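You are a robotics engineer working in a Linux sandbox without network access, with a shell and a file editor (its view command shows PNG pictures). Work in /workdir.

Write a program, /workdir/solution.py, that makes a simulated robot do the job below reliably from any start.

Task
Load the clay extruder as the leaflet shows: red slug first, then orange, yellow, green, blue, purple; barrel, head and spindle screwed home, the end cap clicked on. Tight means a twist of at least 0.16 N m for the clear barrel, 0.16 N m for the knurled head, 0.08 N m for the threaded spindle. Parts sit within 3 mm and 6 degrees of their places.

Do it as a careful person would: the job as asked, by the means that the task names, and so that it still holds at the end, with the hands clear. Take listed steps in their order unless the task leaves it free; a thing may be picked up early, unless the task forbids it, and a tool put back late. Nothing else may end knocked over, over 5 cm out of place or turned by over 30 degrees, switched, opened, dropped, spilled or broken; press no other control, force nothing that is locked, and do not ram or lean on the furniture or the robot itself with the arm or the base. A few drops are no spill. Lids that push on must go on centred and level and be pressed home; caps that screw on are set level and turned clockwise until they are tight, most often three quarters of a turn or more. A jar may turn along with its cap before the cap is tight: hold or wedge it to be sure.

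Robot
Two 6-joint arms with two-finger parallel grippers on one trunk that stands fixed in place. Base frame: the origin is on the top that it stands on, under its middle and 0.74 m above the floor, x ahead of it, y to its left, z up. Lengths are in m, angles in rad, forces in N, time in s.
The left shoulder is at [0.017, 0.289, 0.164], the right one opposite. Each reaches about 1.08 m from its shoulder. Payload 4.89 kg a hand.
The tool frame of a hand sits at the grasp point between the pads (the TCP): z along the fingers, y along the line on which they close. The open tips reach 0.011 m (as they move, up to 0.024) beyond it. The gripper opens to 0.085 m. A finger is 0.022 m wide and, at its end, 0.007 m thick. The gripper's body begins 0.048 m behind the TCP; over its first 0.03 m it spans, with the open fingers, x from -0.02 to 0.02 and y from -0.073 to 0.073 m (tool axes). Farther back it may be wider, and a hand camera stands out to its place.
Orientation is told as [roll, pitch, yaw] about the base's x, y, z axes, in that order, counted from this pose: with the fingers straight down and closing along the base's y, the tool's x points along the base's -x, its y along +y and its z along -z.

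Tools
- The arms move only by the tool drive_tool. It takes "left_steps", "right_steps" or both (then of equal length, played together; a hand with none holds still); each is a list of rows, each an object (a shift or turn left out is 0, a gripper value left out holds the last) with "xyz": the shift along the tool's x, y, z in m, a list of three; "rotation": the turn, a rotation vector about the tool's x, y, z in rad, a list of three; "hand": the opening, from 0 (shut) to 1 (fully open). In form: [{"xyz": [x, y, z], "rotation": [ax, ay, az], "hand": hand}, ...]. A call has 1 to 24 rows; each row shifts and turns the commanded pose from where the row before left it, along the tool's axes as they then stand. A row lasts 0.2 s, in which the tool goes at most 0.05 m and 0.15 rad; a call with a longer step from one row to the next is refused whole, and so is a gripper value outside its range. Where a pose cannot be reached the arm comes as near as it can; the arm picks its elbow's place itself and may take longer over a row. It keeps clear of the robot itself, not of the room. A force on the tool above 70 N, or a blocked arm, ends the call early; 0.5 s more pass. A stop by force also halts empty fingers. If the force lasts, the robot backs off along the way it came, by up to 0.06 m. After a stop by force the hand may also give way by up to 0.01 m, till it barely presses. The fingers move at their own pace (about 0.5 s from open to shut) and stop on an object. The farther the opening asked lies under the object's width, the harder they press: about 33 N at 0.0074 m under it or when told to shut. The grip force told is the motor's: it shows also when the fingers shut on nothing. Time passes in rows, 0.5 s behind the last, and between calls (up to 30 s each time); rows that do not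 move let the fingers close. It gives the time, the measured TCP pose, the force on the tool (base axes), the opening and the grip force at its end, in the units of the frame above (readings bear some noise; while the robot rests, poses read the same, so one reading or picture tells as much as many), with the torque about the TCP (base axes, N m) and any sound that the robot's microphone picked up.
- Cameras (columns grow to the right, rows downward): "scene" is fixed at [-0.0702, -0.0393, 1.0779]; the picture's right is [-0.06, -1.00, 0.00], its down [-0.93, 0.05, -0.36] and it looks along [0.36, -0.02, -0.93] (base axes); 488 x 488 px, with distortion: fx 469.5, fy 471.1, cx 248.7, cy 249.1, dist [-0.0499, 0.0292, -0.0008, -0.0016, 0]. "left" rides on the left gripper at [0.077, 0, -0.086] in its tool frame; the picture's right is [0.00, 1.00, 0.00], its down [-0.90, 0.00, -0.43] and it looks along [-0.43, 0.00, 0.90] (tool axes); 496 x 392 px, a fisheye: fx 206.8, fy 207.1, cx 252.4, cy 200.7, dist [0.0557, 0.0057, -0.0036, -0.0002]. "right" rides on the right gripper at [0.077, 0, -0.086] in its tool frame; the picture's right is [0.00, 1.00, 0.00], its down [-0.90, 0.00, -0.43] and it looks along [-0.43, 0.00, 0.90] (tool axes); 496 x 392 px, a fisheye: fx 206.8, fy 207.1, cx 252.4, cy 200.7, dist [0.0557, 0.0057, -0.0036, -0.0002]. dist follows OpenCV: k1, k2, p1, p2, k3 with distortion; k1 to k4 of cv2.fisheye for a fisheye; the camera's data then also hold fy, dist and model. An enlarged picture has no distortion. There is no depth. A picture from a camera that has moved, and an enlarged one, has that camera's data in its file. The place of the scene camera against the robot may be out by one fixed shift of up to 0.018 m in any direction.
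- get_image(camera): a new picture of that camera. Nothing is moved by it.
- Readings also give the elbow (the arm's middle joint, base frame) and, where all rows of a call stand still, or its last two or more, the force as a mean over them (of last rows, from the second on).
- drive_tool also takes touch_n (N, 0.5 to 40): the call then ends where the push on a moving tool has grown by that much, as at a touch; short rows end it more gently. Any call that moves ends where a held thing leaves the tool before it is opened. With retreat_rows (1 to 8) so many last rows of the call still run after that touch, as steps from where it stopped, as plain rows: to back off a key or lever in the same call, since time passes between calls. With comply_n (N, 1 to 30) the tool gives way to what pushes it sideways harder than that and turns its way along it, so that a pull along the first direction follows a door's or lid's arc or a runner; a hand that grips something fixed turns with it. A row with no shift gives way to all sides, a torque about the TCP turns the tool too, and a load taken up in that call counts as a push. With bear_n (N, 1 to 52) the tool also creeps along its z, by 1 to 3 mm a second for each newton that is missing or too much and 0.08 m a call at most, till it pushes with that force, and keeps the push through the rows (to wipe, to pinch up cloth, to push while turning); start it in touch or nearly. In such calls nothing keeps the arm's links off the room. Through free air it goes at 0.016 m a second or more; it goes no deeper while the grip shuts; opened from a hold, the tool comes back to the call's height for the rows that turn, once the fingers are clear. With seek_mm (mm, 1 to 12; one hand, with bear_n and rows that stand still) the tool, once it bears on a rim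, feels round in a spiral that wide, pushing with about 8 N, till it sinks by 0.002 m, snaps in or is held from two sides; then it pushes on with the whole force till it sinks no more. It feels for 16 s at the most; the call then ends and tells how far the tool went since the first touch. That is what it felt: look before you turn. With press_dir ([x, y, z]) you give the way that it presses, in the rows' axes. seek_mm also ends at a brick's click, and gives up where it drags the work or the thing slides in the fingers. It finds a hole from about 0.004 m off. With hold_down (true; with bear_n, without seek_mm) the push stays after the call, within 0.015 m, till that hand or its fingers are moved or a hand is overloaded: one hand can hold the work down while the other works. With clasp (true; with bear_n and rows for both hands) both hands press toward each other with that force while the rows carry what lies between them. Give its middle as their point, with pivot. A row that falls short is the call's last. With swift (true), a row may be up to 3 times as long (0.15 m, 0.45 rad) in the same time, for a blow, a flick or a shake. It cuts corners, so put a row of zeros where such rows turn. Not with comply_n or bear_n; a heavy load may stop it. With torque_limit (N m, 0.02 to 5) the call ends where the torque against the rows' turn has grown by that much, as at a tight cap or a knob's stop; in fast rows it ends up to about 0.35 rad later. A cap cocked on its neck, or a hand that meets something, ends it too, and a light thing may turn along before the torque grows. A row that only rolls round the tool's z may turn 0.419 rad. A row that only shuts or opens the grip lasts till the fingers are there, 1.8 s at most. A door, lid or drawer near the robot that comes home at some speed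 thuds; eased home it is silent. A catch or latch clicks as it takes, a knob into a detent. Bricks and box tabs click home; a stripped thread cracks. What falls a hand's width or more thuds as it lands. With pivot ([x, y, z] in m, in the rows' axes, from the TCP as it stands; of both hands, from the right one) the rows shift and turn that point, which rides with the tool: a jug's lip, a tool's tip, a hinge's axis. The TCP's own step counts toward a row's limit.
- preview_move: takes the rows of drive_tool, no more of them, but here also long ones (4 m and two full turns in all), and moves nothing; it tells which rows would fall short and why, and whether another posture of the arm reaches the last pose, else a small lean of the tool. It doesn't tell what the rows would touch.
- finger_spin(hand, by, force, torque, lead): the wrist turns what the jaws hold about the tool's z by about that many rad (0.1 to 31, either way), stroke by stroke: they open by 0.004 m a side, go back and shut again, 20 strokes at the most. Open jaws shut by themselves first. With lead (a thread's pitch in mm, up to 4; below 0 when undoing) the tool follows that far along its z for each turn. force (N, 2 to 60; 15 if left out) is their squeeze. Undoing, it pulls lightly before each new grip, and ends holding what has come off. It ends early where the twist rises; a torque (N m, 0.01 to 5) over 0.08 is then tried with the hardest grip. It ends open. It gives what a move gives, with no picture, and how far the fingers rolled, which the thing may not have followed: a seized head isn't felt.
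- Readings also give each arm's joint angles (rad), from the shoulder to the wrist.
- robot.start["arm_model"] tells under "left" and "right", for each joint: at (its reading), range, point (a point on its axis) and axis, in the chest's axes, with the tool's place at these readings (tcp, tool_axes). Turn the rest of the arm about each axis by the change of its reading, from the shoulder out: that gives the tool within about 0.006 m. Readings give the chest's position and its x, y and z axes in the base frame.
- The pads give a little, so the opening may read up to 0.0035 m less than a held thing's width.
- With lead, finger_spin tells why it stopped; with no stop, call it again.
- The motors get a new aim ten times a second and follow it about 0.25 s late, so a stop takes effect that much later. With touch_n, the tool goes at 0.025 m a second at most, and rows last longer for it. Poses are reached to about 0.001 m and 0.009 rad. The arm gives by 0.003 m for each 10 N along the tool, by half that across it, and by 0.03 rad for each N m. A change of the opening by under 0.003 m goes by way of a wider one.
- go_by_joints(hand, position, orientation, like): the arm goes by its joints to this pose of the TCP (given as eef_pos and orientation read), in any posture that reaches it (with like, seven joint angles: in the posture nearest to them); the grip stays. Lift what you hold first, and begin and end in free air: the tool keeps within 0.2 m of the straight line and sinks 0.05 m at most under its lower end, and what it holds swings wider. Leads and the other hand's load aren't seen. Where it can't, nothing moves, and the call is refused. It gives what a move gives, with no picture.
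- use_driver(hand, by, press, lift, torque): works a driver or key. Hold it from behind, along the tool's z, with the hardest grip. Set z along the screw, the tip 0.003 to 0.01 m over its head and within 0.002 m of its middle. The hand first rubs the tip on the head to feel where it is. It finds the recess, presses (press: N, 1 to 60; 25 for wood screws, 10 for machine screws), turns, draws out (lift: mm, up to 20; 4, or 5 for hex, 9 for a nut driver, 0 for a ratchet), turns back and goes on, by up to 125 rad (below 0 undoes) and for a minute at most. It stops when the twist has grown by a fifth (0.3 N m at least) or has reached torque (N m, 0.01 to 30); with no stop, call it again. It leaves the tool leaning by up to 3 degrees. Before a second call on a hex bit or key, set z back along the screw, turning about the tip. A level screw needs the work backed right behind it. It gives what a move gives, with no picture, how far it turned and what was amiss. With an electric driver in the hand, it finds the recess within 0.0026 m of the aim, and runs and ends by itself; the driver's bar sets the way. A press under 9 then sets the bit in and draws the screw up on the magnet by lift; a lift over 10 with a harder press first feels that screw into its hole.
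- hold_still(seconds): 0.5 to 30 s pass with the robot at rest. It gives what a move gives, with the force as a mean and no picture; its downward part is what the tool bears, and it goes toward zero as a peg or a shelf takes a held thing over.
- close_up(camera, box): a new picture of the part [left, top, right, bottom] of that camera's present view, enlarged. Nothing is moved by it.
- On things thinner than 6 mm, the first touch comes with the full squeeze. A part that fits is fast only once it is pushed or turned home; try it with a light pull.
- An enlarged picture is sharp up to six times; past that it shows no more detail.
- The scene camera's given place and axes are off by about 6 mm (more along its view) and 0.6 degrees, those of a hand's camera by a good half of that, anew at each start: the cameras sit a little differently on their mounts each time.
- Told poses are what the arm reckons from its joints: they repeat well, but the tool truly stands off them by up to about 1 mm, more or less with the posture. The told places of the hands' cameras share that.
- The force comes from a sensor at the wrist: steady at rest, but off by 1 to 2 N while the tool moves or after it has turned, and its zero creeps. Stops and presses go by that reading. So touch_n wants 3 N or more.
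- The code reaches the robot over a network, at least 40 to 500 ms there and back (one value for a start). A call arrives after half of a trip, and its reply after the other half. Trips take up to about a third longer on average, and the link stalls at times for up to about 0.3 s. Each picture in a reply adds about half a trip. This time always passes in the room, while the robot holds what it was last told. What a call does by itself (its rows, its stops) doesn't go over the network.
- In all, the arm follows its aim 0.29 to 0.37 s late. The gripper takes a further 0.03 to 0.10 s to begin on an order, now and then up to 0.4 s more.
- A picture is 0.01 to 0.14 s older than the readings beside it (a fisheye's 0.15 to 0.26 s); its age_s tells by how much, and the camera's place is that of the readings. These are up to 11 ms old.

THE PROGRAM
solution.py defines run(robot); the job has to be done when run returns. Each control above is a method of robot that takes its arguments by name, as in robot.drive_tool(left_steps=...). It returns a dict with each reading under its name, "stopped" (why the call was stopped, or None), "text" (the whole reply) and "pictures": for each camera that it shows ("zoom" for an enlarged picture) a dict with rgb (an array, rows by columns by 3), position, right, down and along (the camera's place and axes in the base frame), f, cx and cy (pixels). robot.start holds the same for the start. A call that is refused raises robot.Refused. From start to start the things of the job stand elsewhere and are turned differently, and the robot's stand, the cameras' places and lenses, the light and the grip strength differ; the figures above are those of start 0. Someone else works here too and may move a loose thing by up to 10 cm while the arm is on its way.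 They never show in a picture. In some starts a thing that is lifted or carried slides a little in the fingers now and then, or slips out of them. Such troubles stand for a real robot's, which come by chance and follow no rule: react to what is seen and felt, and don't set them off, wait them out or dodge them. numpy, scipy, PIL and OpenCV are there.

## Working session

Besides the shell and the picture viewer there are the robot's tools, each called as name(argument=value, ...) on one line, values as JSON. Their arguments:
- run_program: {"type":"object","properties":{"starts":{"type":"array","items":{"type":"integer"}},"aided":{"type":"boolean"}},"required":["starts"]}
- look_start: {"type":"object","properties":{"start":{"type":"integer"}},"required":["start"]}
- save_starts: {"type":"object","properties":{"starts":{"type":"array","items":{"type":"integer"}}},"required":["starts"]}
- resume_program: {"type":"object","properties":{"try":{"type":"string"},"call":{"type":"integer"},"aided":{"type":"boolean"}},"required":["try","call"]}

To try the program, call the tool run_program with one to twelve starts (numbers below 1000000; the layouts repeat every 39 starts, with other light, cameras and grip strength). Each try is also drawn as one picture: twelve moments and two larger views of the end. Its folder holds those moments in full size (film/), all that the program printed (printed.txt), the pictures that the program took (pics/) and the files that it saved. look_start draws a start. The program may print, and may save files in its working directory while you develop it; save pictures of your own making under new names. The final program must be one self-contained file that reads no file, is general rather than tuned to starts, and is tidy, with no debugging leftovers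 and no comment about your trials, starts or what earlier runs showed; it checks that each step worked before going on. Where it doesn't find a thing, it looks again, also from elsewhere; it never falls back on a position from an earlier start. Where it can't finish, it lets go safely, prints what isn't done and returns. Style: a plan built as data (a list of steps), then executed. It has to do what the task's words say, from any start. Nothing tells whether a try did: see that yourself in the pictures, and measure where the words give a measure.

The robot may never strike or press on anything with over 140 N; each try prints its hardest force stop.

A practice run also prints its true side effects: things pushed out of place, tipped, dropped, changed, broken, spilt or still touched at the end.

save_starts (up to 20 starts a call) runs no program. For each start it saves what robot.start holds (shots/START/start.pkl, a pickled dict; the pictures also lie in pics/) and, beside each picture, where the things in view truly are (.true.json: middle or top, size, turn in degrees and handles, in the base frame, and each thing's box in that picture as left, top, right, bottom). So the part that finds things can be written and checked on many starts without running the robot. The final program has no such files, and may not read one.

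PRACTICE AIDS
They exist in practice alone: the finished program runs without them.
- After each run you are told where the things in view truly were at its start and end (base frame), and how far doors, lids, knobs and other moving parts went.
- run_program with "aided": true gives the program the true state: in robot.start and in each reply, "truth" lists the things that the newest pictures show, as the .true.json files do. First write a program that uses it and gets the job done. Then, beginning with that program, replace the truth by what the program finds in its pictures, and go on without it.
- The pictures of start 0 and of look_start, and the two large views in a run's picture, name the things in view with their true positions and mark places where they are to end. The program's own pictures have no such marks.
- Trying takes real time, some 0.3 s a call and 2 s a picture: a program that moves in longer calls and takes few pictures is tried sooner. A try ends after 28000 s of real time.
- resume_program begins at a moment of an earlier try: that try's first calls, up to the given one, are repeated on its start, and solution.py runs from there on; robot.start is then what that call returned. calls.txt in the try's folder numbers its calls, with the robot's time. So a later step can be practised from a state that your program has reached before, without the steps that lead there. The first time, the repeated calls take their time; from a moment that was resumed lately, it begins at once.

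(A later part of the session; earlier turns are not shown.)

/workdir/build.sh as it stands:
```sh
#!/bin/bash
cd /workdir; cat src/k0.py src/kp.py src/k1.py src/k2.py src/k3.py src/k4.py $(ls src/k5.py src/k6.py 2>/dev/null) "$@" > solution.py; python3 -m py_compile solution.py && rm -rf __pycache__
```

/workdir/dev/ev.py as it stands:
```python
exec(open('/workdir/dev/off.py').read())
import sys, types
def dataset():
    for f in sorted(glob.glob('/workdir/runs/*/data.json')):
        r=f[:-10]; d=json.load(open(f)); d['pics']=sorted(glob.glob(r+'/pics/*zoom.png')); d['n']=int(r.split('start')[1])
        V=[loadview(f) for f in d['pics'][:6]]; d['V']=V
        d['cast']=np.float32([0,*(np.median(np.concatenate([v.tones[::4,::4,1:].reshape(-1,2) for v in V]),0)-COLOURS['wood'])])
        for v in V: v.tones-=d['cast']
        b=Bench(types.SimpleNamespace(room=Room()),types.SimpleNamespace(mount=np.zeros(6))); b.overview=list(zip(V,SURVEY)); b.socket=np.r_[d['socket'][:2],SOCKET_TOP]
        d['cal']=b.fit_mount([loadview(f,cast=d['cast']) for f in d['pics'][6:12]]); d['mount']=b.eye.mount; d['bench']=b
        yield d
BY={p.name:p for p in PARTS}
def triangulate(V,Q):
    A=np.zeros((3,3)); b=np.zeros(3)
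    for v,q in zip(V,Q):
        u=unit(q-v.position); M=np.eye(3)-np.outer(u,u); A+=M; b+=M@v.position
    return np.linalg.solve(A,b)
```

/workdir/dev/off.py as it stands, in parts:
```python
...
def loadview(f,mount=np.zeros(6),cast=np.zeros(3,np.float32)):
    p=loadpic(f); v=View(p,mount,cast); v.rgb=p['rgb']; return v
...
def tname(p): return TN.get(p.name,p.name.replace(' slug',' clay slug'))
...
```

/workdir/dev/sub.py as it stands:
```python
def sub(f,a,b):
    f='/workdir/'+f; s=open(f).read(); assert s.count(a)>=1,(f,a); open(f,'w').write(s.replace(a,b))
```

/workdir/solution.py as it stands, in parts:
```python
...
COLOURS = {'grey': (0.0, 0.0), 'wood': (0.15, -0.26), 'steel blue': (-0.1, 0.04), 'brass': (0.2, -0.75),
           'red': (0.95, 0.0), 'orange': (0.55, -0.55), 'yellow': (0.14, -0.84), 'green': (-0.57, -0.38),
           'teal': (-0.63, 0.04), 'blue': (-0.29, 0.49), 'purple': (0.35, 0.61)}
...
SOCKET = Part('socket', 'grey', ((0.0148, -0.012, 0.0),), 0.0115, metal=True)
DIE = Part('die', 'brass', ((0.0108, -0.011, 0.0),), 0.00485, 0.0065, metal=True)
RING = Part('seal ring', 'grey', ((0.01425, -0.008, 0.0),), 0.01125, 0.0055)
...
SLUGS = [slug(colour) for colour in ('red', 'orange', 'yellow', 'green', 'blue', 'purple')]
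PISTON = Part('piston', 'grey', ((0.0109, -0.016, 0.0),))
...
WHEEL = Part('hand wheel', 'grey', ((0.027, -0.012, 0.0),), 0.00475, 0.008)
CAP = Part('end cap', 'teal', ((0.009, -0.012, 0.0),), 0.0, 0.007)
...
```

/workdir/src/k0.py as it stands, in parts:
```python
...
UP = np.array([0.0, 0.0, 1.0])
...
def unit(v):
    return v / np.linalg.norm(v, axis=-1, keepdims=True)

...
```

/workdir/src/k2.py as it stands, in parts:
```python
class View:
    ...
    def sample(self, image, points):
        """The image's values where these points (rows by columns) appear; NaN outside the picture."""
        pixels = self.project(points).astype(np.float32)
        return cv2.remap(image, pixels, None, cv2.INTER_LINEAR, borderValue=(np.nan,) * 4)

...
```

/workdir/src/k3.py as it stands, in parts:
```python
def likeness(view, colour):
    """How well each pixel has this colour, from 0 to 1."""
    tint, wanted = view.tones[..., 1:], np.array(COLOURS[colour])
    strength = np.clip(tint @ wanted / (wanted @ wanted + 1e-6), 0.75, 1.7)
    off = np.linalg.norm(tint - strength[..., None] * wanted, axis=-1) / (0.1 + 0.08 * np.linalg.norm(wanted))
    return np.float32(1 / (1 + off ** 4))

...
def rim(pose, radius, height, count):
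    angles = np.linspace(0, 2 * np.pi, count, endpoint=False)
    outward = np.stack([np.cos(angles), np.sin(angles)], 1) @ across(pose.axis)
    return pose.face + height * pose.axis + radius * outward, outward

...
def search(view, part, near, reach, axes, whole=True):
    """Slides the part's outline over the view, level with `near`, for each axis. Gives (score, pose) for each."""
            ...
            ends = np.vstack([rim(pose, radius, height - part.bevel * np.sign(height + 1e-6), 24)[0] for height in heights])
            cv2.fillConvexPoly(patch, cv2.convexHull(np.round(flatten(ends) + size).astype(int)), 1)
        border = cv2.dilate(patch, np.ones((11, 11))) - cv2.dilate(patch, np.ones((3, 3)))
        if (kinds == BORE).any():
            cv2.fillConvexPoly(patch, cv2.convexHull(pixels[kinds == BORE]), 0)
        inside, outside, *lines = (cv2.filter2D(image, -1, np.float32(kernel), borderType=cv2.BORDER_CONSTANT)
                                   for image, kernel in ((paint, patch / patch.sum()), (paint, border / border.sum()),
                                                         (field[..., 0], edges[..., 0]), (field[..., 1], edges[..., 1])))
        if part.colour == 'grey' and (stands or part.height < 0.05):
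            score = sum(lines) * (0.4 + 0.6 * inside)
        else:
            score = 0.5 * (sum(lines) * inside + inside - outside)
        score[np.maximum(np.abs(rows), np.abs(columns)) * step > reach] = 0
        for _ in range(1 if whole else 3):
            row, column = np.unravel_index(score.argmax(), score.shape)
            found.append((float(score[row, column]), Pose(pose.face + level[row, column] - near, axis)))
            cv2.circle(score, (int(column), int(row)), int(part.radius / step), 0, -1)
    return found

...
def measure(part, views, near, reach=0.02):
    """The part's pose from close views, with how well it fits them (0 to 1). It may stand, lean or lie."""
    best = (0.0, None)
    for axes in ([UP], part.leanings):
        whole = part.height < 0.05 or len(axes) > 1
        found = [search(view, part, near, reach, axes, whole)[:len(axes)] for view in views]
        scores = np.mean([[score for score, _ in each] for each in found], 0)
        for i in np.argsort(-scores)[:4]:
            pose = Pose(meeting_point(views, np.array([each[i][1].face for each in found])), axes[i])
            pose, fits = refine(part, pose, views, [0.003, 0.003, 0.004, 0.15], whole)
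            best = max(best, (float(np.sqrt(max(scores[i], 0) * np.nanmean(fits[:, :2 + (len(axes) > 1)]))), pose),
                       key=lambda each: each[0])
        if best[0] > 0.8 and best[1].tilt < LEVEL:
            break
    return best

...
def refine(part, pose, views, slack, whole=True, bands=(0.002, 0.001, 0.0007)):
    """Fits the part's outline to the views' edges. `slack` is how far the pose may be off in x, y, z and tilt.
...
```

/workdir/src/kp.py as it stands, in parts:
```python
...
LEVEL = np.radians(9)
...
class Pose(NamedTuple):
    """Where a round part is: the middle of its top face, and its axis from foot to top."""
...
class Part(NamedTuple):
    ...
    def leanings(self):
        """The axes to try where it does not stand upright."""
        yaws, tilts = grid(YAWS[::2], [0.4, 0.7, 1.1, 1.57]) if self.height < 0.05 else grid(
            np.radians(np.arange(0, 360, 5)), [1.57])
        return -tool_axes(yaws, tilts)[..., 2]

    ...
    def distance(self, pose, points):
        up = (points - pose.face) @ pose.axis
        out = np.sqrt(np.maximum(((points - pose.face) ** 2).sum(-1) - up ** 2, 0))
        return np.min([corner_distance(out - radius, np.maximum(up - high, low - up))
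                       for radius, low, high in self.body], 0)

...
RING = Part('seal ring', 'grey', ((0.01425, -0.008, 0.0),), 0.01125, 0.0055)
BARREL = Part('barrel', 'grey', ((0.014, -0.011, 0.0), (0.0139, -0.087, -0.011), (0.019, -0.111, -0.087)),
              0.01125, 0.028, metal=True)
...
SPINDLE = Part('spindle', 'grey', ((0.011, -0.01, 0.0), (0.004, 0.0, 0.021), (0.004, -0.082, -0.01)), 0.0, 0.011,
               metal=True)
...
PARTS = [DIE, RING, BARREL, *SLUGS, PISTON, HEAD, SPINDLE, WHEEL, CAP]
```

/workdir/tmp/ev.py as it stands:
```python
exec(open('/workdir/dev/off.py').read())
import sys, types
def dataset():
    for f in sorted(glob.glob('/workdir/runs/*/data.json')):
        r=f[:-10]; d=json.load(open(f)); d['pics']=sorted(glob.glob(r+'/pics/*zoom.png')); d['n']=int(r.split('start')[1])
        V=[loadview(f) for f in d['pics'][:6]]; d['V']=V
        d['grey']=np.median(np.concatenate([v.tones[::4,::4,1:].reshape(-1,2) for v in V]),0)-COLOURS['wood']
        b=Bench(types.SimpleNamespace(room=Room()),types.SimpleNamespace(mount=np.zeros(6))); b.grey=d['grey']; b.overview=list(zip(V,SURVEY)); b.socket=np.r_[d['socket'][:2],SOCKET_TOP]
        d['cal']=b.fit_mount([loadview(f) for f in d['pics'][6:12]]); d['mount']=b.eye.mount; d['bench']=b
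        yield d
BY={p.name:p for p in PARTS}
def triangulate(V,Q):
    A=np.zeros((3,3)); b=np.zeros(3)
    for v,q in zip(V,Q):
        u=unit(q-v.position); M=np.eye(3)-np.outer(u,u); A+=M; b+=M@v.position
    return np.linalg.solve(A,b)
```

View /workdir/tmp/a.png

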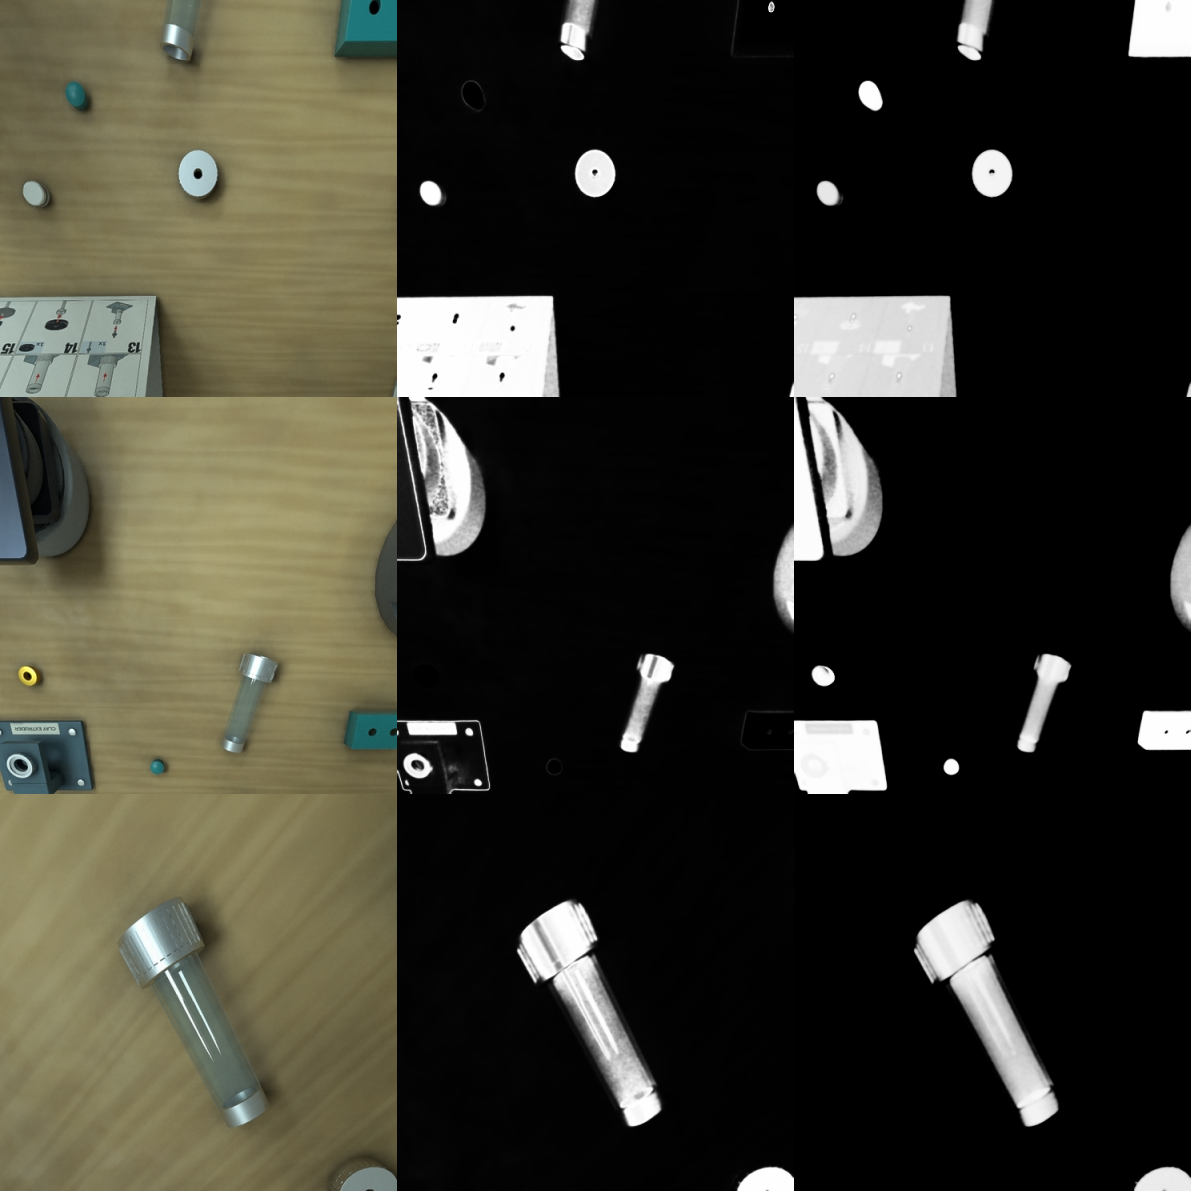

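```bash
cd /workdir && python3 - <<'E'
exec(open('/workdir/dev/sub.py').read())
sub('src/kp.py','(0.0139, -0.087, -0.011)','(0.0118, -0.087, -0.011)')
sub('src/k3.py','''        if part.colour == 'grey' and (stands or part.height < 0.05):
            score = sum(lines) * (0.4 + 0.6 * inside)
        else:
            score = 0.5 * (sum(lines) * inside + inside - outside)
''','''        if part.colour != 'grey':
            score = 0.5 * (sum(lines) * inside + inside - outside)
        elif stands or part.height < 0.05:
            score = sum(lines) * (0.4 + 0.6 * inside)
        else:
            score = (sum(lines) + 0.6 * inside) * (1 - outside) ** 2
''')
sub('src/k3.py','''            best = max(best, (float(np.sqrt(max(scores[i], 0) * np.nanmean(fits[:, :2 + (len(axes) > 1)]))), pose),
                       key=lambda each: each[0])
        if best[0] > 0.8 and best[1].tilt < LEVEL:
''','''            fit = scores[i] if whole and part.height > 0.05 else np.nanmean(fits[:, :2 + (len(axes) > 1)])
            best = max(best, (float(np.sqrt(max(scores[i], 0) * fit)), pose), key=lambda each: each[0])
        if best[0] > (0.8 if part.bevel else 0.68) and best[1].tilt < LEVEL:
''')
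E
python3 tmp/c.py 2>/dev/null; cat > tmp/c.py <<'E'
exec(open('dev/ev.py').read())
D=list(dataset())
d=[d for d in D if d['n']==8][0]
name,k,P,t1,t2=[l for l in d['looks'] if l[0]=='barrel'][0]; print(t1)
V=[loadview(d['pics'][k+j],d['mount'],d['cast']) for j in (0,1)]
p=BARREL; t=time.time()
q,pose=measure(p,V,np.r_[np.array(P[:2])+0.003,p.height]); print(q,pose,np.degrees(pose.tilt), refine(p,pose,V,[0.001,0.001,0.001,0.01])[1],time.time()-t)
for d in D[:3]:
    t=time.time(); out=[]
    for v,spot in d['bench'].overview:
        f=search(v,p,spot+p.height*UP,0.2,p.leanings[::3]); s,pose=max(f,key=lambda e:e[0]); out.append((round(s,2),(pose.face-0.055*pose.axis).round(2).tolist()))
    print(d['n'],out,time.time()-t)
# survey ranking
for d in D:
    line=[]
    for p in PARTS:
        t=d['truth'].get(tname(p))
        if t is None: line.append('?'); continue
        h=0.088 if p is SPINDLE else p.height
        f=[e for v,spot in d['bench'].overview for e in search(v,p,spot+h*UP,0.21,[UP],False)]
        good=[s for s,q in f if np.linalg.norm(q.face[:2]-t['centre'][:2])<0.015]; bad=[s for s,q in f if np.linalg.norm(q.face[:2]-t['centre'][:2])>=0.015]
        line.append('%s %.2f/%.2f%s'%(p.name[:4],max(good+[0]),max(bad),'!!' if max(good+[0])<max(bad) else ''))
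    print(d['n'],' '.join(line))
E
python3 tmp/c.py
```

```text
{'name': 'clear barrel', 'centre': [0.199, 0.213, 0.017], 'size': [0.039, 0.037, 0.111], 'yaw': -108.0, 'tilt': 93, 'foot_top_z': [-0.013, 0.046]}
0.7243653535842896 Pose(face=array([0.252, 0.196, 0.016]), axis=array([ 0.962, -0.272, -0.023])) 91.32282198966068 [[  nan   nan 0.084]
 [0.381   nan 0.145]] 4.2162652015686035
11 [(0.34, [0.44, -0.27, 0.02]), (0.32, [0.1, -0.55, 0.02]), (0.43, [0.2, -0.12, 0.02]), (0.46, [0.34, -0.1, 0.02]), (0.45, [0.31, 0.3, 0.02]), (0.45, [0.24, 0.28, 0.02])] 15.062549591064453
8 [(0.31, [0.55, -0.26, 0.02]), (0.36, [0.22, -0.3, 0.02]), (0.4, [0.2, -0.08, 0.02]), (0.4, [0.28, -0.04, 0.02]), (0.3, [0.35, 0.2, 0.02]), (0.7, [0.18, 0.2, 0.02])] 16.968032360076904
1 [(0.34, [0.34, -0.29, 0.02]), (0.37, [0.32, -0.27, 0.02]), (0.4, [0.2, -0.08, 0.02]), (0.5, [0.3, -0.06, 0.02]), (0.28, [0.25, 0.33, 0.02]), (0.42, [0.24, 0.01, 0.02])] 14.503787279129028
11 die 0.90/0.62 seal 0.45/0.59!! barr 0.86/0.58 red  0.73/0.00 oran 0.62/0.10 yell 0.68/0.67 gree 0.84/0.07 blue 0.86/0.04 purp 0.90/0.00 pist 0.92/0.60 head 0.85/0.56 spin 0.68/0.60 hand 0.79/0.40 end  0.89/0.49
8 die 0.84/0.66 seal 0.76/0.64 barr 0.00/0.63!! red  0.86/0.00 oran 0.65/0.07 yell 0.82/0.65 gree 0.89/0.09 blue 0.92/0.08 purp 0.91/0.12 pist 0.93/0.51 head 0.93/0.46 spin 0.73/0.65 hand 0.84/0.41 end  0.87/0.48
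1 die 0.78/0.67 seal 0.68/0.58 barr 0.90/0.69 red  0.85/0.11 oran 0.82/0.10 yell 0.83/0.56 gree 0.82/0.06 blue 0.90/0.06 purp 0.90/0.10 pist 0.92/0.60 head 0.94/0.49 spin 0.68/0.63 hand 0.84/0.42 end  0.87/0.44
12 die 0.90/0.68 seal 0.73/0.60 barr 0.66/0.58 red  0.82/0.00 oran 0.60/0.16 yell 0.79/0.71 gree 0.88/0.08 blue 0.77/0.08 purp 0.89/0.12 pist 0.92/0.63 head 0.93/0.55 spin 0.70/0.66 hand 0.87/0.39 end  0.91/0.51
15 die 0.91/0.67 seal 0.58/0.61!! barr 0.83/0.61 red  0.84/0.01 oran 0.66/0.10 yell 0.76/0.73 gree 0.92/0.08 blue 0.91/0.08 purp 0.90/0.13 pist 0.91/0.53 head 0.94/0.43 spin 0.78/0.67 hand 0.90/0.38 end  0.87/0.55
19 die 0.88/0.48 seal 0.58/0.58!! barr 0.73/0.60 red  0.83/0.00 oran 0.66/0.08 yell 0.61/0.65!! gree 0.84/0.06 blue 0.85/0.04 purp 0.91/0.00 pist 0.91/0.53 head 0.92/0.52 spin 0.88/0.59 hand 0.83/0.40 end  0.89/0.45
21 die 0.87/0.62 seal 0.71/0.61 barr 0.85/0.64 red  0.76/0.01 oran 0.65/0.09 yell 0.71/0.61 gree 0.86/0.09 blue 0.90/0.08 purp 0.92/0.12 pist 0.92/0.82 head 0.94/0.44 spin 0.62/0.65!! hand 0.83/0.38 end  0.88/0.43
22 die 0.86/0.63 seal 0.68/0.56 barr 0.85/0.55 red  0.83/0.00 oran 0.70/0.06 yell 0.71/0.65 gree 0.91/0.07 blue 0.90/0.04 purp 0.92/0.01 pist 0.93/0.81 head 0.89/0.49 spin 0.84/0.77 hand 0.84/0.40 end  0.86/0.62
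3 die 0.89/0.72 seal 0.79/0.70 barr 0.90/0.54 red  0.89/0.01 oran 0.56/0.10 yell 0.93/0.71 gree 0.87/0.06 blue 0.93/0.04 purp 0.93/0.01 pist 0.93/0.80 head 0.86/0.51 spin 0.77/0.65 hand 0.87/0.39 end  0.90/0.58
7 die 0.87/0.72 seal 0.65/0.60 barr 0.86/0.64 red  0.90/0.01 oran 0.61/0.04 yell 0.90/0.63 gree 0.85/0.08 blue 0.93/0.07 purp 0.88/0.12 pist 0.93/0.51 head 0.92/0.44 spin 0.79/0.65 hand 0.79/0.39 end  0.86/0.45
```

```bash
cd /workdir && cat > tmp/c.py <<'E'
exec(open('dev/ev.py').read())
D=list(dataset())
for p in [DIE,RING,WHEEL,PISTON,CAP]+SLUGS:
    R=[]
    for d in D:
        t=d['truth'][tname(p)]
        if t['tilt']>3: continue
        pose=Pose(np.r_[t['centre'][:2],t['foot_top_z'][1]],UP)
        for v,spot in d['bench'].overview:
            pts=rim(pose,(p.radius+p.bore)/2 if p.bore else p.radius*0.5,0,16)[0][None]
            s=v.sample(v.tones,pts)[0]
            if np.isfinite(s).all():
                w=np.median(v.tones[likeness(v,'wood')>0.5,0]); R.append(np.median(s,0)-[w,0,0])
    R=np.array(R); print(p.name,COLOURS[p.colour],len(R),np.percentile(R,[5,50,95],axis=0).T.round(2).tolist())
for d in D:
    C=[]
    for p in PARTS:
        h=0.088 if p is SPINDLE else p.height
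        C+=[(s,p,q,v) for v,spot in d['bench'].overview for s,q in search(v,p,spot+h*UP,0.21,[UP],False)]
    C.sort(key=lambda e:-e[0]); got={}; out=[]
    for s,p,q,v in C:
        if p in got or s<0.3: continue
        others=[(SOCKET,Pose(d['bench'].socket,UP))]+list(got.items())
        ray=q.face+np.linspace(-0.12,0.12,49)[:,None]*unit(v.position-q.face)
        if min(o.distance(oq,ray).min() for o,oq in others)<0: continue
        got[p]=q; t=d['truth'][tname(p)]; e=np.linalg.norm(q.face[:2]-t['centre'][:2])
        if e>0.006: out.append((p.name,round(s,2),round(e,3),q.face.round(2)))
    print(d['n'],len(got),out)
E
python3 tmp/c.py
```

```text
die (0.22, -0.86) 18 [[-0.61, -0.16, 0.39], [0.13, 0.2, 0.23], [-0.86, -0.8, -0.58]]
seal ring (0.0, 0.0) 11 [[-0.78, -0.63, -0.45], [0.03, 0.05, 0.09], [-0.13, -0.06, -0.03]]
hand wheel (0.0, 0.0) 20 [[-0.93, -0.62, -0.31], [-0.03, -0.02, 0.0], [0.02, 0.04, 0.05]]
piston (0.0, 0.0) 16 [[0.38, 0.49, 0.56], [-0.0, 0.0, 0.01], [-0.01, -0.0, 0.01]]
end cap (-0.7, 0.04) 17 [[-0.39, -0.3, -0.2], [-0.83, -0.72, -0.62], [0.03, 0.04, 0.05]]
red slug (0.9, -0.02) 14 [[-0.44, -0.34, -0.19], [0.7, 0.89, 1.03], [-0.03, -0.01, 0.02]]
orange slug (0.58, -0.55) 14 [[-0.27, -0.08, 0.02], [0.51, 0.58, 0.6], [-0.67, -0.58, -0.39]]
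yellow slug (0.15, -0.98) 16 [[-0.11, 0.07, 0.26], [0.13, 0.15, 0.15], [-1.19, -0.96, -0.77]]
green slug (-0.52, -0.32) 14 [[-0.59, -0.31, -0.13], [-0.6, -0.54, -0.25], [-0.37, -0.33, -0.21]]
blue slug (-0.3, 0.51) 12 [[-0.32, -0.21, -0.12], [-0.37, -0.3, -0.22], [0.43, 0.51, 0.56]]
purple slug (0.36, 0.63) 19 [[-0.41, -0.18, -0.05], [0.28, 0.35, 0.43], [0.51, 0.62, 0.72]]
11 14 []
8 14 [('barrel', 0.34, np.float64(0.047), array([0.15, 0.21, 0.11]))]
1 14 []
12 14 []
15 14 []
19 14 []
21 14 []
22 14 []
3 14 []
7 14 []
```

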